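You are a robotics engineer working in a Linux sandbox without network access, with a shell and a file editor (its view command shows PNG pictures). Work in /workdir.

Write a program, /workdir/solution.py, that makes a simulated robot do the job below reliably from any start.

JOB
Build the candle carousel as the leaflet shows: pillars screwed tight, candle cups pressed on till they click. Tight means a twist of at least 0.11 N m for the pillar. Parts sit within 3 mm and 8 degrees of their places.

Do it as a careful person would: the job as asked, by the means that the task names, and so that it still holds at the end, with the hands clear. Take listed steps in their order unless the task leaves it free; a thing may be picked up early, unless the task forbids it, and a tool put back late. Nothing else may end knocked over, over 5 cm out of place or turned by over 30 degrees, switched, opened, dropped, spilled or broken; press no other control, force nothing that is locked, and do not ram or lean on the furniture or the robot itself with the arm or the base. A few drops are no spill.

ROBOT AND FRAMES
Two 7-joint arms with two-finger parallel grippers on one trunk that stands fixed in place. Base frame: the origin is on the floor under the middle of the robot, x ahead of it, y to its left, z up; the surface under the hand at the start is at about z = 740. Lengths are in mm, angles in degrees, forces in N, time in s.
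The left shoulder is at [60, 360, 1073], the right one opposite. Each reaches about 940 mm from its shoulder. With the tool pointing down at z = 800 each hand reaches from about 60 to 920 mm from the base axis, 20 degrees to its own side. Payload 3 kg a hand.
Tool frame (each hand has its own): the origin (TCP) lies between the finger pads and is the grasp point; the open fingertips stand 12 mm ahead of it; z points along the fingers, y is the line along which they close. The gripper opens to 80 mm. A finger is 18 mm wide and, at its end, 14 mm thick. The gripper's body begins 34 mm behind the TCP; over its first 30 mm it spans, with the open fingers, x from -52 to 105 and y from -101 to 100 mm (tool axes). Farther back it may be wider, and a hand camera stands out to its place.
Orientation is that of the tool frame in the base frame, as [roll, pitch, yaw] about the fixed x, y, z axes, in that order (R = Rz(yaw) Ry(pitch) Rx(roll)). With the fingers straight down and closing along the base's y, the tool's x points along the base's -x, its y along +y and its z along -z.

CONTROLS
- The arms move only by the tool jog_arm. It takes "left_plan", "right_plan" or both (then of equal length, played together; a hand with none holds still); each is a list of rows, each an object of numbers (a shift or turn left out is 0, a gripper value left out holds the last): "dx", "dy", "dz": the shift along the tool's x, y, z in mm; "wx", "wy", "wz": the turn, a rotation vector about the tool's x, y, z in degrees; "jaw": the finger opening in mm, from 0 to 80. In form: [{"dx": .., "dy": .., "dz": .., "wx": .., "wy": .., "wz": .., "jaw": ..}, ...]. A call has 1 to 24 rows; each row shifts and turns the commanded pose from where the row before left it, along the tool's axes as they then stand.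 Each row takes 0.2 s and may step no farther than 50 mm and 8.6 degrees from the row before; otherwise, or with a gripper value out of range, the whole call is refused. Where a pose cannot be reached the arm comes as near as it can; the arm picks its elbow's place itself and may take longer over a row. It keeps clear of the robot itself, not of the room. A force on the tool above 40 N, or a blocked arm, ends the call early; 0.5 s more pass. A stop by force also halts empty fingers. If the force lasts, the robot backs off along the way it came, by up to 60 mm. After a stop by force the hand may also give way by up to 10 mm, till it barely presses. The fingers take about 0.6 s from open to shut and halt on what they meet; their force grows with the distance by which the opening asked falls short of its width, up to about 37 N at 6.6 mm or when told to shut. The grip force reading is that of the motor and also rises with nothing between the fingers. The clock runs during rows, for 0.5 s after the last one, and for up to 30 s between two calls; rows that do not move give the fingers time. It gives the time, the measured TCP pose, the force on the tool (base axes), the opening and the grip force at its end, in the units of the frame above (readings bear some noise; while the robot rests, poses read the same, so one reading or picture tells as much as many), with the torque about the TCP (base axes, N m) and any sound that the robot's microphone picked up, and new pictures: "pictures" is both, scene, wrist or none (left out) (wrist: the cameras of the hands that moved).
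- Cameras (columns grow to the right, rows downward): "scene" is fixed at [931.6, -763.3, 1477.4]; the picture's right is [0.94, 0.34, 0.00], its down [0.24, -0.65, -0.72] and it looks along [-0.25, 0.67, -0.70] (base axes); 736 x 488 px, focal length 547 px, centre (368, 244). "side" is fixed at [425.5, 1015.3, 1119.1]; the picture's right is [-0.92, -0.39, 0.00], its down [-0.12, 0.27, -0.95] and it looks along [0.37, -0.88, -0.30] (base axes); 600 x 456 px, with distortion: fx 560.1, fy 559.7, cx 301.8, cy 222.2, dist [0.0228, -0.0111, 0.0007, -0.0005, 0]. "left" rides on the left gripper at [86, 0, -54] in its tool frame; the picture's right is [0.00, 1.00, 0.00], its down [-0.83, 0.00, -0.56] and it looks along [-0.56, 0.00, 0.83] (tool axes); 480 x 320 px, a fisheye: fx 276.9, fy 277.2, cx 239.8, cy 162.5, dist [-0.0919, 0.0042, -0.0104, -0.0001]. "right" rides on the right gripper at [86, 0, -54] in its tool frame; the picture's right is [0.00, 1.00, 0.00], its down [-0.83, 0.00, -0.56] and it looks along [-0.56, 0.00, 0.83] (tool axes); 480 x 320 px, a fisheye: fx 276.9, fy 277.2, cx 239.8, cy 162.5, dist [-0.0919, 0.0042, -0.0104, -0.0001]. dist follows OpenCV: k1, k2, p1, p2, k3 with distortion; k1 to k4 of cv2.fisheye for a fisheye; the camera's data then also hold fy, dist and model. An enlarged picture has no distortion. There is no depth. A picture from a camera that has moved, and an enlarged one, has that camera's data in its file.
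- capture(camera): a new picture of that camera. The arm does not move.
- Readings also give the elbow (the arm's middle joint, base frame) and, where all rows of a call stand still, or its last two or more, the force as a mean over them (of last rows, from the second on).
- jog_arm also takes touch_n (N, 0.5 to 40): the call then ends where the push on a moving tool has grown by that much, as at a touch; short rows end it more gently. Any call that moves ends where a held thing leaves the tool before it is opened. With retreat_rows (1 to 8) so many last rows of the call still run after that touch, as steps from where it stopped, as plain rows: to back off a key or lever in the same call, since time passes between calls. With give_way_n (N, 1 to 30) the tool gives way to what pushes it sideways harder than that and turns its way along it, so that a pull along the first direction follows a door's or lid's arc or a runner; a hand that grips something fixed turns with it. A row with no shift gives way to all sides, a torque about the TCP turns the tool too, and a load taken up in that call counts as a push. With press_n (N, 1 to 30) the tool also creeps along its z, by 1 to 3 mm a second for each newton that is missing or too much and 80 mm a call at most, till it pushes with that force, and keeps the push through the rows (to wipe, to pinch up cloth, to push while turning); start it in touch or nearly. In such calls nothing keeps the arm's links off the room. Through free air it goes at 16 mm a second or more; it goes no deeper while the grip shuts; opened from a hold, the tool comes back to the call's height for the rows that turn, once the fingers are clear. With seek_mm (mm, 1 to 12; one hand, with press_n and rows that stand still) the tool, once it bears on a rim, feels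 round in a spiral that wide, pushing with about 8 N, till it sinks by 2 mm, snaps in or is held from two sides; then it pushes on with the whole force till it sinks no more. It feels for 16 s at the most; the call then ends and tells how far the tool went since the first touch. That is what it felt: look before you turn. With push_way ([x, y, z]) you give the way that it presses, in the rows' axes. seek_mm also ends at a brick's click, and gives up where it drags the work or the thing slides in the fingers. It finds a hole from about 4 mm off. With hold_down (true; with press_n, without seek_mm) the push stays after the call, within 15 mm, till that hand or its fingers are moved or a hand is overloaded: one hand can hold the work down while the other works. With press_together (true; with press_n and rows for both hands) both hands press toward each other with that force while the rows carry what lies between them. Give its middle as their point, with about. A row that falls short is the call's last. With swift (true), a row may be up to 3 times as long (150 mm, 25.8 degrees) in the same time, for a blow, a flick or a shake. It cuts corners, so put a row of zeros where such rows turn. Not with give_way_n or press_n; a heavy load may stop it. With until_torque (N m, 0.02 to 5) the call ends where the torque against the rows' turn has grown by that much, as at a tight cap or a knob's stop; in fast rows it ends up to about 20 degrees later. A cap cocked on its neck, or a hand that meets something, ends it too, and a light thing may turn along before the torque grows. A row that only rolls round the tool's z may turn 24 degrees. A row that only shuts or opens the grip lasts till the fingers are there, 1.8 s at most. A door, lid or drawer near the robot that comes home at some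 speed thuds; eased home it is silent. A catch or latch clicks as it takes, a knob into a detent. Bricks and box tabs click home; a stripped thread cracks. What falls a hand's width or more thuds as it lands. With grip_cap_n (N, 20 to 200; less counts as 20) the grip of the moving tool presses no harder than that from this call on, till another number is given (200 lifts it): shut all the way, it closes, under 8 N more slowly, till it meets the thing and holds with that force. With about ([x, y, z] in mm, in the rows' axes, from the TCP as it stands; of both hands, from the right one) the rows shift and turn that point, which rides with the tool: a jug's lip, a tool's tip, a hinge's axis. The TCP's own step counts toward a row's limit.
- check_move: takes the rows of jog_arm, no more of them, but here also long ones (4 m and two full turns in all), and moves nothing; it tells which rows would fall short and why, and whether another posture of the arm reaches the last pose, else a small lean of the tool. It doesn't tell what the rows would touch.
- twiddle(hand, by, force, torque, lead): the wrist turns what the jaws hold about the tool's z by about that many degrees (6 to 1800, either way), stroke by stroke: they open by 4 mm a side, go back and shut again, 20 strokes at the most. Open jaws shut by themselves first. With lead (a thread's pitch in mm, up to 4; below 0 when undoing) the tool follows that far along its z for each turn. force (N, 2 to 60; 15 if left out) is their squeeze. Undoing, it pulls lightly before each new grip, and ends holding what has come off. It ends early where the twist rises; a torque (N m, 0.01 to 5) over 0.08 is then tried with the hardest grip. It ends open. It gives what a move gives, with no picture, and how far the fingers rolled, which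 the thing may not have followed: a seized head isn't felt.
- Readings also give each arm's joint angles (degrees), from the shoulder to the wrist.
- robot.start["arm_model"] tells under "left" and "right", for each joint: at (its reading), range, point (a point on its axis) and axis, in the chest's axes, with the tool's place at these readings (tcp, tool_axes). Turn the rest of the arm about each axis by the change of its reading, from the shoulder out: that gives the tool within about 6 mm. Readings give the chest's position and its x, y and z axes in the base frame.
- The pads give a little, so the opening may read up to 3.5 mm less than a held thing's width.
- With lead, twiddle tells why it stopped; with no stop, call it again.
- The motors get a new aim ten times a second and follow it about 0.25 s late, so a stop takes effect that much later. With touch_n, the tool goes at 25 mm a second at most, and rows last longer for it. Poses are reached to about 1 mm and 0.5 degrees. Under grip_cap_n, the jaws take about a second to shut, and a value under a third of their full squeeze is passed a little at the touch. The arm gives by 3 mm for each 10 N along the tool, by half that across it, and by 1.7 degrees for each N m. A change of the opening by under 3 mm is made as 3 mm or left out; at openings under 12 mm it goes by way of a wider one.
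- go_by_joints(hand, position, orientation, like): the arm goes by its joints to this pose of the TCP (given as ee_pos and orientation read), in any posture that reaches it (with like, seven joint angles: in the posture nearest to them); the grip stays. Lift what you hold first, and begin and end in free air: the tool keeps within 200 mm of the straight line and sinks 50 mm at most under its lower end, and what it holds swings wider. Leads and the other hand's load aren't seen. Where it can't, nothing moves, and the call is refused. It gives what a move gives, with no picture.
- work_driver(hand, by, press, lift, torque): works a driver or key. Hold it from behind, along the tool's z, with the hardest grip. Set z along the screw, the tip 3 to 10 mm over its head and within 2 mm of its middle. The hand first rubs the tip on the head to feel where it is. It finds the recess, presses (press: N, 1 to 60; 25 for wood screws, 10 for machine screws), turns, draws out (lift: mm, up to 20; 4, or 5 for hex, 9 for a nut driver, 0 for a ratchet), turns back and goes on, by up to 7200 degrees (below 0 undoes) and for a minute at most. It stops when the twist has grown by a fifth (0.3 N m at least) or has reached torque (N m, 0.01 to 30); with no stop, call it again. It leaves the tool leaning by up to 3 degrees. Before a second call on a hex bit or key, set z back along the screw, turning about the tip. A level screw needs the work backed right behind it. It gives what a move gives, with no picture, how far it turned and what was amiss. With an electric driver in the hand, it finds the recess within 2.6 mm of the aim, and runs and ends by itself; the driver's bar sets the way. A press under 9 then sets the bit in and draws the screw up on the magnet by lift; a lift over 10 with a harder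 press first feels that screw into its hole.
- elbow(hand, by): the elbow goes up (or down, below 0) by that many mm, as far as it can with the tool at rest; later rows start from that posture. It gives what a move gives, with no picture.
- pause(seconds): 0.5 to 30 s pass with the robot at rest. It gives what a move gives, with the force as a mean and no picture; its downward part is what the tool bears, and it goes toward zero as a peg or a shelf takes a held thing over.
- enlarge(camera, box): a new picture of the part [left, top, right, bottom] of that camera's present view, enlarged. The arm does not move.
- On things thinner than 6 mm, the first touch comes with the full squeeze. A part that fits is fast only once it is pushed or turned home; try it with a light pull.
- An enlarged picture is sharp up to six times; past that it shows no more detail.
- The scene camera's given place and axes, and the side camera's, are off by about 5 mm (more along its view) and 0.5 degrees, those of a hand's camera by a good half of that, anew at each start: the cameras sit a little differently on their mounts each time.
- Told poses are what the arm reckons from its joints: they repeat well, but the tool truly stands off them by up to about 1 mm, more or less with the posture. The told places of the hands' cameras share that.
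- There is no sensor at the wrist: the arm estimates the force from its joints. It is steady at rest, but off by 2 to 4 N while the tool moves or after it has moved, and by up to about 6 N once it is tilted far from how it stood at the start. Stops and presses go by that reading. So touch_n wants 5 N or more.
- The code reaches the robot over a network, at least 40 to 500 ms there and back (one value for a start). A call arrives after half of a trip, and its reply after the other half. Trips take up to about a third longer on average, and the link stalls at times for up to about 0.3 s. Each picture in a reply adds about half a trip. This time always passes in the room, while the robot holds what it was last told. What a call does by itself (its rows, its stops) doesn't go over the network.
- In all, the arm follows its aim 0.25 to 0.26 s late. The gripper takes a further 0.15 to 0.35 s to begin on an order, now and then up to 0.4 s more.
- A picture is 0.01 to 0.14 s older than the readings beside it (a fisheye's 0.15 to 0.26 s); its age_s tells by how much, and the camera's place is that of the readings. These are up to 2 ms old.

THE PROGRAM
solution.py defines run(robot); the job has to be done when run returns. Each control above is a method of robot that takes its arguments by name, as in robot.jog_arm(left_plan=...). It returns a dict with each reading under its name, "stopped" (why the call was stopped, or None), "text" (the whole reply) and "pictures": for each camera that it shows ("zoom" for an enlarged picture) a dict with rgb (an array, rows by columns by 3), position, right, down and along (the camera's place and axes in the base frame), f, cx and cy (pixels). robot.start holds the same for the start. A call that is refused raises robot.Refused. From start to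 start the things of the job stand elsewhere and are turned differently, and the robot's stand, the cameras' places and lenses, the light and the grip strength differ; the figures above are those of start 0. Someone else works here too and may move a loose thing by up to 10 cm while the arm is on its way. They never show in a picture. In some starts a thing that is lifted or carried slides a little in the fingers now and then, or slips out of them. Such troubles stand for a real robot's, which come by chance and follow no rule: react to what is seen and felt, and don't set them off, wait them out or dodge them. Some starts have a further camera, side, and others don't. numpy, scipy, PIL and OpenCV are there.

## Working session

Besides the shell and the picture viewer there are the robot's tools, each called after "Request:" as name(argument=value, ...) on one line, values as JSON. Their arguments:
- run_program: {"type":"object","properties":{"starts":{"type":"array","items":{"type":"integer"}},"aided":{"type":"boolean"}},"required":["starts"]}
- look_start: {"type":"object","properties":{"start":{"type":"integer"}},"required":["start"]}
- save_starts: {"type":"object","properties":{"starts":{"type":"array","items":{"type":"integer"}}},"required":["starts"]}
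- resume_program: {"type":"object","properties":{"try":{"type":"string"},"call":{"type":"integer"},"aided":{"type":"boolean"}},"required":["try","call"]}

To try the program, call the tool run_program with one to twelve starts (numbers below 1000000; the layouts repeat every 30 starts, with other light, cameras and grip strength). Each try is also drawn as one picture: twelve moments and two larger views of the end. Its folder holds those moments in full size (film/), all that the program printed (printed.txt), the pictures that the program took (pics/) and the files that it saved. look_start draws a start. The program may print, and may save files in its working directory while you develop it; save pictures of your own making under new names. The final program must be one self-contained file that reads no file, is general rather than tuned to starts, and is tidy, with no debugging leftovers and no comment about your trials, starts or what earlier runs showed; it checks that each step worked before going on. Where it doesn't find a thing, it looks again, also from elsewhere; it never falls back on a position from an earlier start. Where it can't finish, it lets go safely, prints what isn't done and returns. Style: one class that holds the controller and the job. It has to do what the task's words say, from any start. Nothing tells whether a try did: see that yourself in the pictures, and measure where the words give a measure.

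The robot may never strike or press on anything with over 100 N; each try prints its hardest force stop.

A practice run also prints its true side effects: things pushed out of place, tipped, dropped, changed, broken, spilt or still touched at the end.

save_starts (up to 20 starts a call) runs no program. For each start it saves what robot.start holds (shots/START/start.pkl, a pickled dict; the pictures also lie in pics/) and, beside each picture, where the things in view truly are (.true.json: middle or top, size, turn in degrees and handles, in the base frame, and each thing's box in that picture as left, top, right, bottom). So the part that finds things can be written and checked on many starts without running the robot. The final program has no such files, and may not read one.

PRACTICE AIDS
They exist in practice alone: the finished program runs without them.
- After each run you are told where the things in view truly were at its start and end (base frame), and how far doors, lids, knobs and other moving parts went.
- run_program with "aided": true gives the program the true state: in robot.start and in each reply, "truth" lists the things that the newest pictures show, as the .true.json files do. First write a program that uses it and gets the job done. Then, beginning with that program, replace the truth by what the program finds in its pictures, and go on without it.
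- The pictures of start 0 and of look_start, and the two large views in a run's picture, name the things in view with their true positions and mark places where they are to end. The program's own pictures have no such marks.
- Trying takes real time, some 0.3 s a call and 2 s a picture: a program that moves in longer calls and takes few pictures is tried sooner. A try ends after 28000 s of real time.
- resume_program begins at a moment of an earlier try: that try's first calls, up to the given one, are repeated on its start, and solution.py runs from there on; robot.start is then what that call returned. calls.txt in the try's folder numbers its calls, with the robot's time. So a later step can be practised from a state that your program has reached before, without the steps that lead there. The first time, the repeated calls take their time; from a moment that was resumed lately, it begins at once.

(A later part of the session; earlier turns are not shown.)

```bash
cd /workdir && cat src/2_motion.py src/3_move.py
```

```text
    # ------------------------------------------------------------------ reach and room

    def chain(self, hand, joints):
        """The tool's poses at these joint angles, and a point and the axis of each joint."""
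        model = self.arms[hand]
        frames, points, axes = np.tile(self.chest, (len(joints), 1, 1)), [], []
        for angles, point, axis in zip((joints - model['at']).T, np.array(model['point']), np.array(model['axis'])):
            points.append(frames[:, :3, :3] @ point + frames[:, :3, 3])
            axes.append(frames[:, :3, :3] @ axis)
            step = np.tile(np.eye(4), (len(joints), 1, 1))
            step[:, :3, :3] = Rotation.from_rotvec(np.outer(angles, axis), degrees=True).as_matrix()
            step[:, :3, 3] = point - step[:, :3, :3] @ point
            frames = frames @ step
        home = shift(*model['tcp'])
        home[:3, :3] = np.transpose(model['tool_axes'])
        return frames @ home, np.stack(points, 1), np.stack(axes, 1)

    def postures(self, hand, tools):
        """Joint angles with the elbow up for these tool poses, and how many degrees they keep from a limit."""
        joints, free = np.tile([0.0, 25, 0, 90, 0, 65, 0], (len(tools), 1)), [0, 1, 3, 4, 5]
        for _ in range(14):
            reached, points, axes = self.chain(hand, joints)
            error = np.c_[(tools - reached)[:, :3, 3], 200 * (tools - reached)[:, :3, 2]]
            slopes = np.concatenate([np.cross(axes, reached[:, None, :3, 3] - points),
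                                     np.cross(axes, 200 * reached[:, None, :3, 2])], 2)[:, free]
            step = np.linalg.solve(slopes @ slopes.transpose(0, 2, 1) + 100 * np.eye(5), slopes @ error[..., None])[..., 0]
            joints[:, free] += np.degrees(step) / np.maximum(1, abs(step).max(1, keepdims=True) / 0.4)
        sine = (np.cross(reached[:, :3, 0], tools[:, :3, 0]) * axes[:, 6]).sum(1)
        roll = np.degrees(np.arctan2(sine, (reached[:, :3, 0] * tools[:, :3, 0]).sum(1)))
        low, high = np.array(self.arms[hand]['range']).T
        middle = (low[6] + high[6]) / 2
        joints[:, 6] = middle + wrap(roll - middle)
        low[3:6], high[4] = (28, -100, 0), 100
        spare = np.minimum(joints - low, high - joints).min(1)
        return joints, np.where(np.linalg.norm(error, axis=1) < 2, spare, -90)

    def relief(self, parts, margins=MARGINS):
        """Maps of the heights above which the parts are cleared by each of the margins, and by the forearm."""
        slices = []
        for item in parts:
            for dots in shape(item.kind).dots:
                points = carry(item.pose, dots)
                cells = ((points[:, :2] - CORNER) / CELL).round().astype(np.int32)[:, ::-1]
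                top = points[:, 2].max()
                slices += [(z, cv2.convexHull(cells[points[:, 2] > z - 8]))
                           for z in np.arange(top, points[:, 2].min(), -4)]
        heights = np.zeros(EXTENT[::-1], np.int16)
        for z, corners in sorted(slices, key=lambda piece: piece[0]):
            cv2.fillConvexPoly(heights, corners, round(z))
        maps, kernels = [], [cv2.getStructuringElement(form, (3, 3)) for form in (cv2.MORPH_RECT, cv2.MORPH_CROSS)]
        for step in range(1, 37):
            heights = cv2.dilate(heights, kernels[step % 5 not in (1, 4)])
            if step * CELL in (*margins, 54):
                maps.append(np.maximum(heights + round(0.8 * step * CELL), round(self.table + 0.1 * step * CELL)))
        return maps

    @staticmethod
    def rise(maps, points):
        """How far each set of points (sets, xyz, points) must rise to be above each map."""
        rows, columns = (np.clip((points[:, k] - np.float32(CORNER[k])) / CELL + 0.5, 0, EXTENT[1 - k] - 1).astype(np.int32)
                         for k in (0, 1))
        cells = rows * EXTENT[0] + columns
        return np.array([(heights.take(cells) - points[:, 2]).max(1) for heights in maps])

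    def lifts_needed(self, hand, tools, joints, body, maps):
        """For each margin, how far each tool pose must rise for the arm and the given points of the hand to be clear."""
        _, points, axes = self.chain(hand, joints)
        elbow, wrist = points[:, 3], points[:, 5] - (0, 0, 12)
        links = [wrist + (elbow - wrist) * share + axes[:, 5] * side for share in (0, 0.15, 0.3) for side in (-70, 0, 70)]
        points = np.float32(tools[:, :3]) @ np.float32(np.c_[body, np.ones(len(body))].T)
        return np.maximum(self.rise(maps[-1:], np.stack(links, 2)), self.rise(maps[:-1], points))

    def hand_body(self, opening):
        pieces = [carry(item.pose, skin(item.kind)) for item in self.hand_parts(np.eye(4), opening)]
        return np.concatenate([*pieces, skin('wrist')])

    def ease(self, hand, tools, opening, maps):
        """How comfortably the hand comes down to each pose: by its clearance and reach, and 0 where it can't."""
        flat = tools.reshape(-1, 4, 4)
        joints, spare = self.postures(hand, np.concatenate([flat, shift(z=110) @ flat]))
        joints, spare = joints[:len(flat)], spare.reshape(2, -1).min(0)
        result, near = np.zeros(len(flat)), (spare > 3) & (flat[:, 2, 2] < -0.48)
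        if near.any():
            clear = self.lifts_needed(hand, flat[near], joints[near], self.hand_body(opening), maps) < 0
            result[near] = np.minimum(np.array((0, *MARGINS))[clear.sum(0)], spare[near] / 2.5)
            result[near] *= 1 - abs(joints[near, 6] + 45) / 2000
        return result.reshape(tools.shape[:-2])

    @staticmethod
    @lru_cache(None)
    def grasps(kind):
        """Tool poses in the part's frame: a row for each way to hold it, a column for each like turn of it."""
        return np.array([[turn(z=angle) @ polar(offset, azimuth, z) @ pointing(azimuth, tilt)
                          for angle in range(0, 360, SAME_AFTER.get(kind, 15))]
                         for z, azimuth, tilt, offset in GRASPS[kind] + ROUGH.get(kind, [])])

    # ------------------------------------------------------------------ moving

    def tool(self, hand):
        pose = shift(*self.reading[hand + '_ee_pos'])
        pose[:3, :3] = Rotation.from_euler('xyz', self.reading[hand + '_orientation'], degrees=True).as_matrix()
        return pose

    def jog(self, hand, rows, **options):
        """Plays rows, and returns why they were stopped, or None."""
        for first in range(0, len(rows), 24):
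            self.reading.update(self.robot.jog_arm(**{hand + '_plan': rows[first:first + 24]}, **options))
            if self.reading['stopped']:
                break
        off = np.linalg.inv(self.aims[hand]) @ self.tool(hand)
        if self.reading['stopped'] or 'press_n' in options or np.linalg.norm(off[:3, 3]) > 4:
            self.aims[hand] = self.tool(hand)
        if self.held and hand == self.active:
            self.put_at(self.held, self.tool(hand) @ np.linalg.inv(self.grasp))
        return self.reading['stopped']

    def move(self, hand, poses, pace=45, **options):
        """Goes straight from pose to pose, by `pace` mm a row at most."""
        rows = []
        for pose in poses:
            change = np.linalg.inv(self.aims[hand]) @ pose
            way, spin = change[:3, 3], Rotation.from_matrix(change[:3, :3]).as_rotvec(degrees=True)
            number = int(max(np.linalg.norm(way) / pace, np.linalg.norm(spin) / 8)) + 1
            for k in range(number):
                step = np.r_[way @ turn(*spin * k / number)[:3, :3], spin] / number
                rows.append(dict(zip(('dx', 'dy', 'dz', 'wx', 'wy', 'wz'), step.tolist())))
            self.aims[hand] = pose
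        return self.jog(hand, rows, **options)

    def glide(self, hand, poses, pace=45, **options):
        """A move through free air, which ends at rest on its last pose."""
        for way in (poses, poses[-1:], poses[-1:]):
            if self.move(hand, [*way, poses[-1], poses[-1]], pace, **options):
                raise RuntimeError(f'the {hand} hand was stopped on its way: {self.reading["stopped"]}')
            if np.linalg.norm((self.tool(hand) - poses[-1])[:3, 3]) < 2:
                return
            self.aims[hand] = self.tool(hand)
        raise RuntimeError(f'the {hand} hand does not reach its goal')

    def jaws(self, hand, opening, **options):
        self.jog(hand, [{'jaw': opening}], **options)
        return self.reading[hand + '_opening']

    def headroom(self, hand, tools, joints, margin):
        """How far each tool pose must rise for the hand and its load to clear all else."""
        body, load = self.hand_body(self.reading[hand + '_opening']), []
        if self.held and hand == self.active:
            load = self.stack(self.held)
            body = np.concatenate([body, *(carry(np.linalg.inv(self.tool(hand)) @ item.pose, skin(item.kind)) for item in load)])
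        return self.lifts_needed(hand, tools, joints, body, self.relief(self.besides(*load), [margin]))[0]

    def travel(self, hand, goal, least=0.0):
        """Goes over everything to the lowest clear pose that lies at least so high above the goal."""
        ends = self.postures(hand, goal[None])[0]
        goal = shift(z=max(least, self.headroom(hand, goal[None], ends, 7.5)[0])) @ goal
        now, end = np.array(self.reading[hand + '_joint angles']), self.postures(hand, goal[None])[0][0]
        joints = np.linspace(now, end, 4 + 3 * int((abs(end - now) / (3, 3, 5, 4, 6, 6, 6.5)).max()))
        path = self.chain(hand, joints)[0]
        path[0], path[-1] = self.aims[hand], goal
        heights = maximum_filter1d(path[:, 2, 3] + np.maximum(self.headroom(hand, path, joints, 12) + 8, 0), 11)
        path[:, 2, 3] = np.minimum(np.maximum.accumulate(heights), np.maximum.accumulate(heights[::-1])[::-1])
        self.glide(hand, [path[0], *path[::3], path[-1], goal])

    def lookout(self, hand, straight_down):
        """Where a hand looks over the table from. Each survey looks from other places than the one before."""
        side = HANDS[hand] * (330, 240, 420)[self.surveys % 3]
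        return shift(720, side, 1050) @ pointing(0, 34) if straight_down else shift(620, side, 1100) @ pointing(180)

    def park(self, hand):
        self.travel(hand, shift(450, 540 * HANDS[hand], 1080) @ pointing(90 * HANDS[hand]))

    def use(self, hand):
        """Gives one hand the table to itself."""
        for other in HANDS:
            if other != hand and self.active in (None, other):
                self.park(other)
        self.active = hand

    def press(self, hand, force, rows, **options):
        """Presses straight down while the rows run."""
        down = (-self.tool(hand)[2, :3]).tolist()
        return self.jog(hand, rows, press_n=force, push_way=down, **options)

    # ------------------------------------------------------------------ looking

    def view_from(self, hand, picture):
        fingers = self.hand_parts(self.tool(hand), self.reading[hand + '_opening'])
        return self.make_view(picture, self.corrections[hand], fingers)

    def wide_view(self, hand):
        view = self.view_from(hand, self.robot.capture(camera=hand)['pictures'][hand])
        if hand not in self.greens:
            self.greens[hand] = self.table_colour(view)
        return self.label(view, self.greens[hand])

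    def close_view(self, hand, points):
        """An enlarged picture round these points."""
        lens = self.lenses[hand]
        pixels = self.fisheye(lens, carry(np.linalg.inv(self.tool(hand) @ self.mounts[hand]), points))
        half = np.clip(np.ptp(pixels, axis=0).max() / 2 + 12, 40, 158)
        middle = np.clip((pixels.min(0) + pixels.max(0)) / 2, half, np.array(lens['rgb'].shape[1::-1]) - half)
        frame = [round(edge) for edge in (*(middle - half), *(middle + half))]
        return self.view_from(hand, self.robot.enlarge(camera=hand, box=frame)['pictures']['zoom'])

    def calibrate(self, hand):
        """Finds how the hand's camera truly sits, from where it sees the open pads."""
        self.jaws(hand, 80)
        views = [self.close_view(hand, carry(self.tool(hand), box((-4, 16), (side * 36, side * 56), (-12, 8))))
                 for side in (-1, 1)]
        fingers, camera = views[0].screens, views[0].camera
        for view in views:
            view.screens = []
        before = fingers[0].pose
        if self.fit(fingers[:2], views, (6, 6, 11, 0, 0, 0.6), fingers[2:], camera) > 0.2:
            self.corrections[hand] = np.linalg.inv(camera) @ before @ np.linalg.inv(fingers[0].pose) @ camera

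    def locate(self, item, views, spread, frame=None, starts=(np.eye(4),), focus=None):
        """Fits a part, with what is fast on it, from the best of these first steps. Returns the support and the pose."""
        body, options = [item] + [other for other in self.parts if other.holder is item and other.fast], []
        frame = shift(*carry(item.pose, shape(item.kind).middle)) if frame is None else frame
        for start in starts:
            trial = [new_part(other.kind, frame @ start @ np.linalg.inv(frame) @ other.pose) for other in body]
            support = self.fit(trial, views, spread, self.besides(*body), frame @ start, 1500 // len(starts) + 200, focus)
            options.append((support, trial[0].pose if support > 0.06 else item.pose))
        return max(options, key=lambda option: option[0])

    def measure(self, item, *details, **options):
        """Locates a part and notes its pose. What stands on it goes along."""
        support, pose = self.locate(item, *details, **options)
        self.put_at(item, pose)
        return support

    def orient(self, item, views, within=180, off=6):
        """Finds where a part is and how it is turned, within so many mm and degrees of what is thought."""
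        within = min(within, PERIODS[item.kind] // 2)
        starts = [turn(z=angle) for angle in range(-within, within + 1, 9 if item.kind == 'base' else 15)]
        if item.kind == 'base':
            support = self.measure(item, views, (off, off, 0, 0, 0, 0))
            self.measure(item, views, (1, 1, 0, 0, 0, 6), starts=starts, focus=lambda points: points[:, 2] > 20.5)
            return support
        self.measure(item, views, (off, off, 0, 0, 0, 10), starts=starts)
        return self.measure(item, views, (2, 2, 0, 0, 0, 8))

    def seen(self, item, views):
        return self.likeness(item, views, self.besides(item))

    def glance(self, hand):
        """A wide view, in which every part has to stand where it is thought to."""
        view = self.wide_view(hand)
        for item in self.besides(self.held):
            if np.linalg.norm((item.pose - view.camera)[:3, 3]) < 400 and self.seen(item, [view]) < -0.25:
                item.doubtful = True
                raise RuntimeError(f'the {item.kind} is no longer where it was')
        return view

    def survey(self):
        """Looks over the table from four places, and finds whatever is not where it was."""
        views, self.surveys = [], self.surveys + (self.inland is not None)
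        for straight_down, hand in product((False, True), sorted(HANDS, key=lambda hand: hand != self.active)):
            self.travel(hand, self.lookout(hand, straight_down))
            if hand not in self.greens:
                self.calibrate(hand)
            views.append(self.wide_view(hand))
        self.active = None
        self.find_table(views)
        for item in self.parts:
            item.doubtful |= not item.holder and self.seen(item, views) < 0.25
        for item in sorted(self.parts, key=lambda item: item.holder is not None):
            if not item.fast and (item.doubtful or item.holder and self.seen(item, views) < -0.05):
                self.find(item, views)
            elif not item.holder:
                self.measure(item, views, (6, 6, 0, 0, 0, 4))
            item.doubtful = False

    def find(self, item, views):
        """Searches the table for a part. One that was seen before may also still be there, or have fallen over."""
        stack, before = self.stack(item), item.pose
        known = self.besides(*stack, *(upper for other in self.parts if other.doubtful for upper in self.stack(other)))
        families = [[turn(z=angle) for angle in TURNS.get(item.kind, range(0, 360, 6) if len(stack) > 1 else (0,))]]
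        if self.surveys and item.kind in WAISTS and len(stack) == 1:
            families += fallen_poses(item.kind)
        options = []
        for pose in [before] + [self.search(stack, shift(z=self.table) @ poses, views, known) for poses in families]:
            self.put_at(item, pose)
            support = self.measure(item, views, (25, 25, 0, 0, 0, 5) if item.kind == 'leaflet' else (7, 7, 0, 0, 0, 7))
            options.append((self.seen(item, views) + support + 0.1 * (pose is before), item.pose, pose is before))
        score, pose, stayed = max(options, key=lambda option: option[0])
        self.put_at(item, pose if score > 0.4 else before)
        if score <= 0.4:
            raise RuntimeError(f'the {item.kind} is not to be seen')
        item.holder = item.holder if stayed else None
        if item.kind in PERIODS and not item.holder and lean(pose) < 45:
            hand = 'left' if pose[1, 3] > 0 else 'right'
            self.orient(item, [self.close_view(hand, carry(pose, shape(item.kind).corners))], 180 if len(stack) == 1 else 18)
```

```bash
cd /workdir && cat src/4_job.py
```

```text
    # ------------------------------------------------------------------ choosing

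    @staticmethod
    def gape(item, rough=False):
        """How wide the fingers open round a part."""
        return WIDTHS[item.kind] + 9 + 7 * (lean(item.pose) > 45 or rough and item.kind in ('house', 'dog'))

    def eases(self, item, pose, maps, rough=True):
        """For each hand, way to hold the part and like turn of it: how easily it is held at this pose."""
        tools = pose @ self.grasps(item.kind)
        eases, ways = np.zeros((2, *tools.shape[:2])), len(GRASPS[item.kind])
        eases[:, :ways] = [self.ease(hand, tools[:ways], self.gape(item), maps) for hand in HANDS]
        if rough and item.kind in ROUGH:
            eases[:, ways:] = [self.ease(hand, tools[ways:], self.gape(item, True), maps) for hand in HANDS]
        return eases * (eases > 2.5)

    def pair(self, item, take, leave):
        """The best hold that suits both ends: its score, hand and grasp, and the like turn that the part ends with."""
        grasps, ends = self.grasps(item.kind), np.array([take.max(2), leave.max(2)])
        tilts, rough = np.degrees(np.arcsin(grasps[:, 0, 2, 0])), np.arange(len(grasps)) >= len(GRASPS[item.kind])
        shallow = (grasps[:, 0, :2, 3] * grasps[:, 0, :2, 2]).sum(1) < -3
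        scores = 10 + np.minimum(ends.min(0), 7) + 0.1 * ends.sum(0) - 0.08 * abs(tilts) - 1.5 * (tilts > 1)
        scores = (scores - 3 * rough - 2 * shallow) * (ends.min(0) > 0)
        hand, way = np.unravel_index(scores.argmax(), scores.shape)
        grasp, other = (grasps[way, end[hand, way].argmax()] for end in (take, leave))
        return SimpleNamespace(score=scores.max(), hand=list(HANDS)[hand], grasp=grasp, rough=rough[way],
                               turn=other @ np.linalg.inv(grasp))

    def plan(self, item, goal):
        maps = self.relief(self.besides(item))
        return self.pair(item, self.eases(item, item.pose, maps, False), self.eases(item, goal, maps, False))

    def free_spots(self, item, hands, avoid=()):
        """Places on the table, within reach of these hands, to set a part down on: the roomiest near it first."""
        taken = self.relief(self.besides(item))[0] > self.table + 3
        room = cv2.distanceTransform(np.uint8(~taken), cv2.DIST_L2, 5)[::2, ::2] * CELL
        spots = CORNER + 2 * CELL * np.moveaxis(np.indices(room.shape), 0, -1)

        def distance(point):
            return np.linalg.norm(spots - point[:2], axis=2)

        for pose in (self.the('base').pose, self.site, *avoid):
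            room = np.minimum(room, distance(pose[:3, 3]) - 165)
        extent = carry(resting(item.kind, item.pose), shape(item.kind).corners)
        room = np.minimum(room, self.inland + 10) - np.linalg.norm(extent[:, :2], axis=1).max()
        stretch = np.max([distance(np.array([60, 360 * HANDS[hand]])) for hand in hands], 0)
        scores = np.minimum(room, 75) - 0.08 * distance(item.pose[:3, 3]) - 0.4 * np.maximum(stretch - 650, 0)
        scores[(room < 20) | (stretch > 790)] = -np.inf
        for _ in range(8):
            spot = spots.reshape(-1, 2)[scores.argmax()]
            if np.isfinite(scores.max()):
                yield shift(*spot, self.table)
            scores[distance(spot) < 80] = -np.inf

    def roomy_pose(self, item, hand, grasp, attitudes, maps, angles=range(0, 360, 15)):
        """A pose on a free spot at which this hand can leave the part in one of these attitudes, and how easily."""
        for spot in self.free_spots(item, [hand]):
            poses = np.array([spot @ turn(z=angle) @ resting(item.kind, attitude) for attitude in attitudes for angle in angles])
            eases = self.ease(hand, poses @ grasp, self.gape(item), maps)
            if eases.max() > 2.5:
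                scores = np.where(eases > 2.5, eases - 0.3 * np.array([lean(pose) for pose in poses]), -np.inf)
                return poses[scores.argmax()], scores.max()
        return None, -np.inf

    def set_aside(self, item, goal=None, avoid=()):
        """Puts a part down on a free spot; if a goal is given, so that it can be taken from there to the goal."""
        maps = self.relief(self.besides(item))
        take = self.eases(item, item.pose, maps)
        leave = take if goal is None else self.eases(item, goal, maps, False)
        if not take.any() or not leave.any():
            return False
        hands = [hand for hand, *ends in zip(HANDS, take, leave) if all(end.any() for end in ends)][-1:] or HANDS
        for spot in self.free_spots(item, hands, avoid):
            options = []
            for angle in range(0, SAME_AFTER.get(item.kind, 15), 30):
                between = self.eases(item, spot @ turn(z=angle), maps)
                first, second = self.pair(item, take, between), self.pair(item, between, between if goal is None else leave)
                options.append((first.score * second.score, first, spot @ turn(z=angle) @ first.turn))
            score, first, pose = max(options, key=lambda option: option[0])
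            if score > 0:
                self.pick(item, first)
                self.set_down(pose, heading(pose @ first.grasp))
                if item.kind in ('house', 'dog'):
                    self.orient(item, [self.close_view(first.hand, carry(item.pose, shape(item.kind).corners))], 30, 3)
                return True
        return False

    def make_way(self, item, goal):
        """Sets aside one of the fewest loose parts that keep the hand from this one or from its goal."""
        loose = [other for other in self.besides(item) if self.is_loose(other)]
        for pose, rough in ((goal, False), (item.pose, True)):
            if not self.eases(item, pose, self.relief(self.besides(item)), rough).any():
                near = [other for other in loose if np.linalg.norm((other.pose - pose)[:2, 3]) < 330]
                eases = self.eases(item, pose, self.relief(self.besides(item, *loose)), rough)
                blocks = np.array([self.eases(item, pose, self.relief([other]), rough).ravel() == 0 for other in near])
                if near and eases.any():
                    way = np.argmin(np.where(eases.ravel() > 0, blocks.sum(0) - eases.ravel() / 20, np.inf))
                    hand = (pose @ self.grasps(item.kind)).reshape(-1, 4, 4)[way % eases[0].size]
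                    return any(self.set_aside(other, avoid=(hand, hand @ shift(z=-170)))
                               for other, blocking in zip(near, blocks[:, way]) if blocking)
        return False

    def is_loose(self, item):
        return item.kind in GRASPS and item not in self.stack(self.the('base'))

    def stand_up(self, item):
        """Takes a fallen part across its axis and swings it upright; failing that, lays it so that this can be done."""
        maps, slant = self.relief(self.besides(item)), lean(item.pose)
        waist = (item.pose @ shift(z=WAISTS[item.kind]))[:3, 3]
        waist[2] = max(waist[2], self.table + 16.5)
        sides = range(0, 360, 30) if slant > 150 else [np.degrees(np.arctan2(item.pose[1, 2], item.pose[0, 2]))]
        options = []
        for hand, side, flip, tilt in product(HANDS, sides, (0, 180), (48, 38, 0, -31)):
            tool, level = shift(*waist) @ pointing(side + flip, tilt), turn(z=-side) @ item.pose
            take, grasp = self.ease(hand, tool[None], self.gape(item), maps)[0], np.linalg.inv(item.pose) @ tool
            if take > 2.5:
                swings = [turn(y=end - slant) @ level for end in ((100,) if slant > 150 else (0, 6, 12, 18))]
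                pose, leave = self.roomy_pose(item, hand, grasp, swings, maps)
                if pose is None:
                    pose, leave = self.roomy_pose(item, hand, grasp, [level], maps, (160, 180, 200))
                options.append((leave + take / 2, pose, SimpleNamespace(hand=hand, grasp=grasp, rough=False)))
        _, pose, plan = max(options, key=lambda option: option[0], default=(0, None, None))
        if pose is None:
            raise RuntimeError(f'the fallen {item.kind} cannot be taken up')
        self.pick(item, plan)
        self.set_down(pose, heading(pose @ plan.grasp))
        item.doubtful = True
        self.put_at(item, shift(*pose[:2, 3], self.table) if lean(pose) < 45 else pose)

    # ------------------------------------------------------------------ handling

    def inspect(self, item):
        """Looks at a figure from two sides, to tell its front from its back."""
        ways = list(product(HANDS, (60, 110, 170)))
        tools = np.array([[shift(*item.pose[:3, 3]) @ polar(back, angle, 125) @ pointing(angle, -10)
                           for angle in range(0, 360, 15)] for _, back in ways])
        maps = self.relief(self.parts)
        eases = np.array([self.ease(hand, row, 60, maps) * (1 - back / 400) for (hand, back), row in zip(ways, tools)])
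        both = np.minimum(eases, np.roll(eases, -4, 1))
        k, first = np.unravel_index(both.argmax(), both.shape)
        hand, views = ways[k][0], []
        self.use(hand)
        for tool in np.roll(tools[k], -first, 0)[[0, 4]]:
            self.travel(hand, tool)
            self.measure(item, [self.glance(hand)], (6, 6, 0, 0, 0, 10))
            views.append(self.close_view(hand, carry(item.pose, shape(item.kind).corners)))
        if self.orient(item, views) < 0.15:
            item.doubtful = True
            raise RuntimeError(f'the {item.kind} does not look as it should')

    def pick(self, item, plan, rise=30):
        hand, self.opened = plan.hand, self.gape(item, plan.rough)
        self.use(hand)
        self.jaws(hand, self.opened)
        self.travel(hand, item.pose @ plan.grasp, 55)
        view, item.doubtful = self.glance(hand), True
        turns = 12 if lean(item.pose) > 45 else 5 * (item.kind in (*SAME_AFTER, 'platter', 'fan'))
        if self.measure(item, [view], (7, 7, 0, 0, 0, turns)) < 0.12 or self.seen(item, [view]) < 0.1:
            raise RuntimeError(f'the {item.kind} is not where it was')
        tool = item.pose @ plan.grasp
        self.glide(hand, [shift(z=(self.aims[hand] - tool)[2, 3]) @ tool, tool], 8, touch_n=9)
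        if not 0.45 * WIDTHS[item.kind] < self.jaws(hand, 0) < self.opened - 3:
            raise RuntimeError(f'the fingers missed the {item.kind}')
        self.held, self.origin, item.holder, item.doubtful = item, (item.pose, item.holder), None, False
        self.grasp = np.linalg.inv(item.pose) @ self.tool(hand)
        if plan.rough and item.kind in ('house', 'dog'):
            self.orient(item, [self.close_view(hand, carry(item.pose, shape(item.kind).corners))], 45, 3)
            self.grasp = np.linalg.inv(item.pose) @ self.tool(hand)
        if rise:
            self.lift(rise)
        self.measure_held(self.wide_view(hand))

    def measure_held(self, view, slides=True):
        """Finds how the part sits in the fingers, which it may have slid and swung in."""
        item, tool = self.held, self.tool(self.active)
        if self.reading[self.active + '_opening'] < 3:
            raise RuntimeError(f'the {item.kind} has slipped out of the fingers')
        frame = shift(*tool[:3, 3]) @ turn(z=heading(tool))
        turns = 5 * (item.kind in (*SAME_AFTER, 'platter', 'fan') or lean(item.pose) > 45)
        support, pose = self.locate(item, [view], (3, 2, 0, 0, 0, turns), frame)
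        if slides and item.kind != 'base':
            self.put_at(item, pose)
            self.measure(item, [view], (7, 1, 5, 0, 12, 0), frame, [shift(z=z) for z in (0, -8, -16, -24)])
            better = self.measure(item, [view], (2, 1, 2, 0, 4, turns), frame) > support + 0.08
            corners = shape(item.kind).corners
            if better and np.linalg.norm(carry(item.pose, corners) - carry(pose, corners), axis=1).max() > 4:
                pose = item.pose
        self.put_at(item, pose)
        self.grasp = np.linalg.inv(pose) @ tool

    def lift(self, height):
        self.glide(self.active, [shift(z=height) @ self.aims[self.active]], 5 + height / 8)

    def touch_down(self, goal):
        """Lowers the held part till it bears."""
        tool = goal @ self.grasp
        if not self.move(self.active, [shift(z=5) @ tool], 2.5, touch_n=6):
            self.move(self.active, [shift(z=-3) @ tool], 1, touch_n=6)
        if self.reading[self.active + '_opening'] < 3:
            raise RuntimeError(f'the {self.held.kind} has slipped out of the fingers')

    def release(self, holder=None):
        item, hand = self.held, self.active
        self.held, item.holder = None, holder
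        self.jaws(hand, self.opened)
        self.lift(45)

    def set_down(self, pose, azimuth):
        """Sets the held part on the table at this pose, turned so that the hand's camera is toward the azimuth."""
        item, hand, spot = self.held, self.active, shift(*carry(pose, shape(self.held.kind).middle))
        pose = spot @ turn(z=azimuth - heading(pose @ self.grasp)) @ np.linalg.inv(spot) @ pose
        self.travel(hand, pose @ self.grasp, 25)
        self.measure_held(self.wide_view(hand))
        self.touch_down(pose)
        self.put_at(item, shift(*(item.pose - pose)[:2, 3]) @ pose)
        self.release()

    def let_go(self):
        """Frees the hand after a mishap. What it still holds is put on a free spot; what it lost has to be found."""
        item, hand = self.held, self.active
        if item:
            item.doubtful = True
            with suppress(RuntimeError):
                self.measure_held(self.wide_view(hand))
                attitude = item.pose if lean(item.pose) > 45 else np.eye(4)
                pose, _ = self.roomy_pose(item, hand, self.grasp, [attitude], self.relief(self.besides(item)))
                if pose is not None and item.kind != 'base' and self.origin[1] is not self.the('base'):
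                    return self.set_down(pose, heading(pose @ self.grasp))
            if self.held and self.reading[hand + '_opening'] > 3:
                self.move(hand, [shift(z=self.table - item.pose[2, 3] - 5) @ self.aims[hand]], 3, touch_n=6)
            elif self.held:
                self.put_at(item, self.origin[0])
                item.holder = self.origin[1]
        self.held = None
        if hand:
            self.jaws(hand, self.opened)
            self.move(hand, [shift(z=50) @ self.aims[hand]], 10)

    def slide(self, item, goal, rise):
        """Carries the base, or turns the platter, along a low and straight way."""
        holder, angle, way = item.holder, wrap(heading(goal) - heading(item.pose)), (goal - item.pose)[:3, 3]
        shares = np.linspace(0, 1, 3 + int(abs(angle) / 14))
        path = np.array([shift(*way * share) @ item.pose @ turn(z=angle * share) for share in shares])
        maps = self.relief(self.besides(*self.stack(item)))
        eases = np.min([self.eases(item, pose, maps, False) for pose in path], 0)
        plan = self.pair(item, eases, eases)
        if plan.score <= 0:
            return False
        self.pick(item, plan, 0)
        self.glide(plan.hand, shift(z=rise) @ path @ self.grasp, 15)
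< truncated lines 252-281 >
...e ring is bluer than the foot."""
        front = shift(*self.held.pose[:3, 3]) @ turn(z=heading(self.tool(self.active)))
        points = carry(front, [polar(11, angle, z)[:3, 3] for angle in range(-40, 41, 10) for z in (2.2, 3, 3.8)])
        red, _, blue = self.sample(view.rgb, self.project(view, points)[None])[0].T
        return np.median(np.log((blue + 4) / (red + 4)))

    def line_up(self, holder, seat):
        """Looks at the seat and at the held part; returns the pose that the part is to be brought to."""
        item, hand, goal = self.held, self.active, holder.pose @ seat
        hover = shift(z=DEPTHS[item.kind] + 22) @ goal @ self.grasp
        if item.kind in ('beam', 'fan'):
            platter = self.the('platter')
            self.glide(hand, [hover @ shift(y=45)], 15, touch_n=9)
            view = self.wide_view(hand)
            self.measure_held(view)
            self.measure(self.the('base'), [view], (3, 3, 0, 0, 0, 2), focus=lambda points: points[:, 2] > 60)
            view, goal = self.close_view(hand, carry(platter.pose, lathe((20, 120), (20, 175)))), holder.pose @ seat
            shaft = self.locate(platter, [view], (2, 2, 0, 2, 2, 0), platter.pose, focus=lambda points: points[:, 2] > 110)[1]
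            return shift(*(shaft @ shift(z=170) - goal)[:2, 3]) @ goal
        self.glide(hand, [hover], 8, touch_n=9)
        view = self.close_view(hand, np.concatenate([carry(pose, lathe((15, 0), (15, 25))) for pose in (goal, item.pose)]))
        self.measure_held(view, False)
        if item.kind in RINGS:
            self.measure(holder, [view], (3, 3, 0, 0, 0, 10))
            self.measure(item, [view], (2.5, 2.5, 2, 0, 0, 0), focus=lambda points: points[:, 2] < 8.5)
            self.grasp, self.bare_tint = np.linalg.inv(item.pose) @ self.tool(hand), self.foot_tint(view)
            return polar(-1, heading(self.tool(hand))) @ self.sight_seat(holder, seat, view, (2, 2, 2, 0, 0, 0))
        return goal if item.kind == 'platter' else self.sight_seat(holder, seat, view, (4, 4, 0, 0, 0, 0))

    def is_seated(self, goal):
        """Whether the held part, which bears on something, has gone home. A cup is pressed till it clicks."""
        item, hand = self.held, self.active
        if (item.pose - goal)[2, 3] > ENTERED[item.kind]:
            return False
        if item.kind in RINGS:
            return self.foot_tint(self.close_view(hand, carry(goal, lathe((18, -4), (18, 20))))) > self.bare_tint + 0.15
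        if item.kind == 'cup':
            for force in (26, 30):
                self.press(hand, force, [{}] * 10)
                if any(sound in self.reading['text'] for sound in ('snap', 'click')):
                    return True
            return False
        return True

    def insert(self, holder, seat):
        """Sets the held part into or onto its seat. Where it bears too high, it is lifted and tried a little aside."""
        item, hand, depth = self.held, self.active, DEPTHS[self.held.kind]
        self.travel(hand, holder.pose @ seat @ self.grasp, depth + 35)
        for x, y in PECKS:
            view = self.glance(hand)
            if self.measure(self.the('base'), [view], (5, 5, 0, 0, 0, 0)) < 0.12:
                raise RuntimeError('the base is not where it was')
            self.measure_held(view)
            if not self.ease(hand, (holder.pose @ seat @ self.grasp)[None], self.opened - 4, self.relief(self.besides(item))):
                raise RuntimeError(f'the {item.kind} sits badly in the fingers')
            aside = shift(*carry(turn(z=heading(self.tool(hand))), (x, y, 0)))
            goal = aside @ self.line_up(holder, seat)
            self.glide(hand, [shift(z=depth + 4) @ goal @ self.grasp], 8, touch_n=9)
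            if item.kind == 'beam' and not self.move(hand, [shift(z=26) @ goal @ self.grasp], 2.5, touch_n=6):
                goal = aside @ holder.pose @ seat
                self.glide(hand, [shift(z=22) @ goal @ self.grasp])
            if (item.pose - goal)[2, 3] < 30:
                self.touch_down(goal)
                self.press(hand, 6, [{}] * (3 + int((item.pose - goal)[2, 3] / 3)))
                if self.is_seated(goal):
                    return
            self.lift(depth + 22 - (item.pose - goal)[2, 3])
        raise RuntimeError(f'the {item.kind} does not go into its place')

    # ------------------------------------------------------------------ the job

    def in_the_way(self, site):
        """What stands on the base's way to a site, or too near that site."""
        base, found = self.the('base'), []
        line = np.linspace(base.pose[:2, 3], site[:2, 3], 12)
        for item in self.besides(base):
            points = carry(item.pose, np.concatenate(shape(item.kind).dots)[::5])
            gaps = np.linalg.norm(points[:, None, :2] - line, axis=2)
            wanted = np.interp(points[:, 2] - self.table, (30, 45, 140, 165), (122, 135, 150, 190))
            if gaps[:, 2:].min() < 116 or (gaps[:, -1] < wanted).any():
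                found.append(item)
        return found

    def choose_site(self):
        """A place for the base within easy reach of both hands, with its studs in line with the right arm."""
        def trouble(spot):
            weights = [100 if item.holder or item.kind not in GRASPS else 1 + shape(item.kind).radius / 80
                       for item in self.in_the_way(spot)]
            return sum(weights) + np.hypot(spot[0, 3] - 660, (spot[1, 3] + 30) / 2) / 40

        spots = [shift(x, y, self.table) for x in range(648, 700, 12) for y in range(-110, 50, 10)]
        angles = np.array((10, 0, -10, -18))
        sites = np.array([[spot @ turn(z=angle) for angle in angles] for spot in spots])
        fixed = [item for item in self.parts if item.kind in ('leaflet', 'rack', 'candle')]
        at_ring = self.ease('right', sites @ shift(y=-34, z=56) @ pointing(-90, -33), 35, self.relief(fixed))
        at_stud = self.postures('right', (sites @ shift(71, z=180) @ pointing(0)).reshape(-1, 4, 4))[1]
        troubles = (np.array([[trouble(spot)] for spot in spots]) + 0.5 * np.maximum(7 - at_ring, 0)
                    + np.maximum(10 - at_stud.reshape(at_ring.shape), 0) - angles / 50)
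        return sites[np.unravel_index(troubles.argmin(), troubles.shape)]

    def draw_base_near(self):
        """Clears the site and brings the bare base there."""
        base = self.the('base')
        for _ in range(3):
            self.put_at(base, base.pose @ turn(z=180 * (abs(wrap(heading(self.site) - heading(base.pose))) > 90)))
            for item in self.in_the_way(self.site):
                if item.kind in GRASPS and not item.holder and not self.set_aside(item):
                    raise RuntimeError(f'the {item.kind} cannot be cleared away')
            off = np.linalg.inv(self.site) @ base.pose
            if abs(heading(off)) < 7 and np.linalg.norm(off[:2, 3]) < 12:
                return
            if not self.slide(base, self.site, 8):
                break
        raise RuntimeError('the base cannot be brought within reach')

    def wind_back(self, collar, angle):
        """Lets go, stands the hand upright and rolls it to so many degrees before the middle of its wrist's range."""
        hand = self.active
        self.jaws(hand, 31)
        self.glide(hand, [collar @ pointing(heading(self.aims[hand]))], 8)
        roll = (self.reading[hand + '_joint angles'][6] + 45) * HANDS[hand] - angle
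        self.aims[hand] = self.aims[hand] @ turn(z=roll)
        number = int(abs(roll) / 23.5) + 1
        self.jog(hand, [{'wz': roll / number}] * number)

    def twist(self, angle):
        """Turns the pillar between the fingers; returns whether it stopped them with the twist of a tight one."""
        self.reading.update(self.robot.twiddle(hand=self.active, by=angle, force=20, torque=TIGHT, lead=1))
        self.aims[self.active] = self.tool(self.active)
        return 'twist' in (self.reading['stopped'] or '')

    def screw(self, pillar, strokes):
        """Runs a pillar down on its stud by long strokes, feels for the thread's end, nips it up and tries the twist."""
        hand, base = self.active, self.the('base')
        collar = shift(*pillar.pose[:2, 3], base.pose[2, 3] + 143)
        self.wind_back(collar, 120 if strokes else 0)
        for left in reversed(range(strokes)):
            self.jaws(hand, 0)
            if self.jog(hand, [{'wz': 24}] * 10 + [{'dz': 0.6}, {'jaw': 31}] + [{'wz': -24}] * (10 if left else 8)):
                raise RuntimeError('a pillar does not turn')
        self.aims[hand] = self.tool(hand)
        for _ in range(8):
            if self.twist(200):
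                self.wind_back(shift(z=-2) @ collar, 0)
                self.jaws(hand, 0)
                self.press(hand, 9, [{}] * 2 + [{'wz': 3}] * 4)
                if self.twist(8):
                    break
        else:
            raise RuntimeError('a pillar does not come tight')
        pillar.fast = True
        self.jaws(hand, 31)
        self.lift(85)
        view = self.wide_view(hand)
        self.measure(base, [view], (3, 3, 0, 0, 0, 10), pillar.pose, [turn(z=angle) for angle in (0, -15, -30, -45)])
        self.orient(base, [view], 9, 3)

    def tighten(self, pillar):
        """Comes back to a pillar that stands on its stud but is not yet tight."""
        self.use('right')
        self.jaws('right', 31)
        self.travel('right', shift(*pillar.pose[:2, 3], self.table + 143) @ pointing(-90), 55)
        self.measure(self.the('base'), [self.glance('right')], (5, 5, 0, 0, 0, 5))
        self.glide('right', [shift(*(pillar.pose - self.aims['right'])[:2, 3]) @ self.aims['right']])
        self.screw(pillar, 0)

    def present_ring(self, item, platter, seat):
        """Turns the platter so that the hand gets to a ring between the pillars."""
        now, options = platter.pose, []
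        take = self.eases(item, item.pose, self.relief(self.besides(item)))
        for angle in range(-180, 180, 10):
            self.put_at(platter, now @ turn(z=angle))
            x, y = (np.linalg.inv(self.the('base').pose) @ platter.pose @ seat)[:2, 3]
            if abs(y) > 1.43 * abs(x):
                leave = self.eases(item, platter.pose @ seat, self.relief(self.besides(item)), False)
                handy = leave * (take.any((1, 2), keepdims=True) | ~take.any())
                plans = (self.pair(item, *ends) for ends in ((leave, leave), (handy, handy), (take, leave)))
                options.append((np.dot((1, 0.3, 0.3), [plan.score for plan in plans]), angle))
        self.put_at(platter, now)
        scores, angles = np.array(options).T
        angle = angles[np.argmax(scores + 0.3 * np.minimum(np.roll(scores, 1), np.roll(scores, -1)) + (angles == 0))]
        if angle and not self.slide(platter, now @ turn(z=angle), 0):
            raise RuntimeError('the platter cannot be turned')

    def square_platter(self):
        """Turns the platter to stand between the pillars as it does in the leaflet."""
        platter = self.the('platter')
        angle = wrap(heading(self.the('base').pose) - heading(platter.pose), 180)
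        if abs(angle) > 4:
            self.slide(platter, platter.pose @ turn(z=angle), 0)

    def mount(self, kind, holder, seat):
        """Brings a part of this kind to its seat and fixes it there."""
        items = [item for item in self.parts if item.kind == kind and self.is_loose(item)]
        if kind in ('house', 'dog'):
            self.inspect(items[0])
        if kind in RINGS:
            self.present_ring(items[0], holder, seat)
        if kind == 'beam':
            self.square_platter()
        seat = self.fetch(items, holder, seat)
        item, hand = self.held, self.active
        self.insert(holder, seat)
        if kind == 'pillar':
            self.put_at(holder, shift(*(item.pose - holder.pose @ seat)[:2, 3]) @ holder.pose)
        self.held, item.holder, item.pose, item.fast = None, holder, holder.pose @ seat, kind == 'cup'
        if kind == 'pillar':
            return self.screw(item, 4)
        self.jaws(hand, self.opened)
        self.lift(50)
        view = self.glance(hand)
        self.measure(self.the('base'), [view], (4, 4, 0, 0, 0, 1))
        if self.seen(item, [view]) < 0.1:
            item.doubtful = True
            raise RuntimeError(f'the {kind} has not stayed in its place')

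    def empty_seats(self):
        """The leaflet's steps that are still to do, in its order: a kind of part, its holder and its pose on that."""
        base, platter = self.the('base'), self.the('platter')
        cups = [item for item in self.stack(base) if item.kind == 'cup']
        seats = [*(('pillar', base, seat) for seat in STUDS), ('platter', base, shift(z=24)),
                 *((kind, platter, seat) for kind, seat in RINGS.items()), *(('cup', base, seat) for seat in PEGS),
                 *(('candle', cup, shift(z=12)) for cup in cups), ('beam', base, shift(z=145)), ('fan', platter, shift(z=154))]
        return [(kind, holder, seat) for kind, holder, seat in seats
                if not any(item.kind == kind and item.holder is holder
                           and np.linalg.norm((item.pose - holder.pose @ seat)[:3, 3]) < 20 for item in self.parts)]

    def slack_pillars(self):
        return [item for item in self.stack(self.the('base')) if item.kind == 'pillar' and not item.fast]

    def work(self):
        """Looks over the table and does what is left. Returns True if that look found nothing left to do."""
        self.survey()
        if self.site is None:
            self.site = self.choose_site()
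        for item in self.parts:
            if lean(item.pose) > 45:
                self.stand_up(item)
                return False
        if not self.empty_seats():
            return True
        if len(self.stack(self.the('base'))) == 1:
            self.draw_base_near()
        for pillar in self.slack_pillars():
            self.tighten(pillar)
        while self.empty_seats():
            self.mount(*self.empty_seats()[0])
        return False

    def run(self):
        """Works on till the carousel is seen to be whole, or till several rounds in a row have got no further."""
        fewest, idle, done = np.inf, 0, False
        while idle < 8 and not done:
            try:
                done = self.work()
            except Exception as mishap:
                print(f'Looking again, because {mishap}.')
                with suppress(Exception):
                    self.let_go()
            left = len(self.empty_seats())
            fewest, idle = min(fewest, left), idle + 1 if left >= fewest else 0
        for hand in HANDS:
            with suppress(Exception):
                self.park(hand)
        undone = [f'place a {kind}' for kind, _, _ in self.empty_seats()] + ['tighten a pillar' for _ in self.slack_pillars()]
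        print('The carousel is built.' if done else f'Not done: {", ".join(undone) or "the last check"}.')
```

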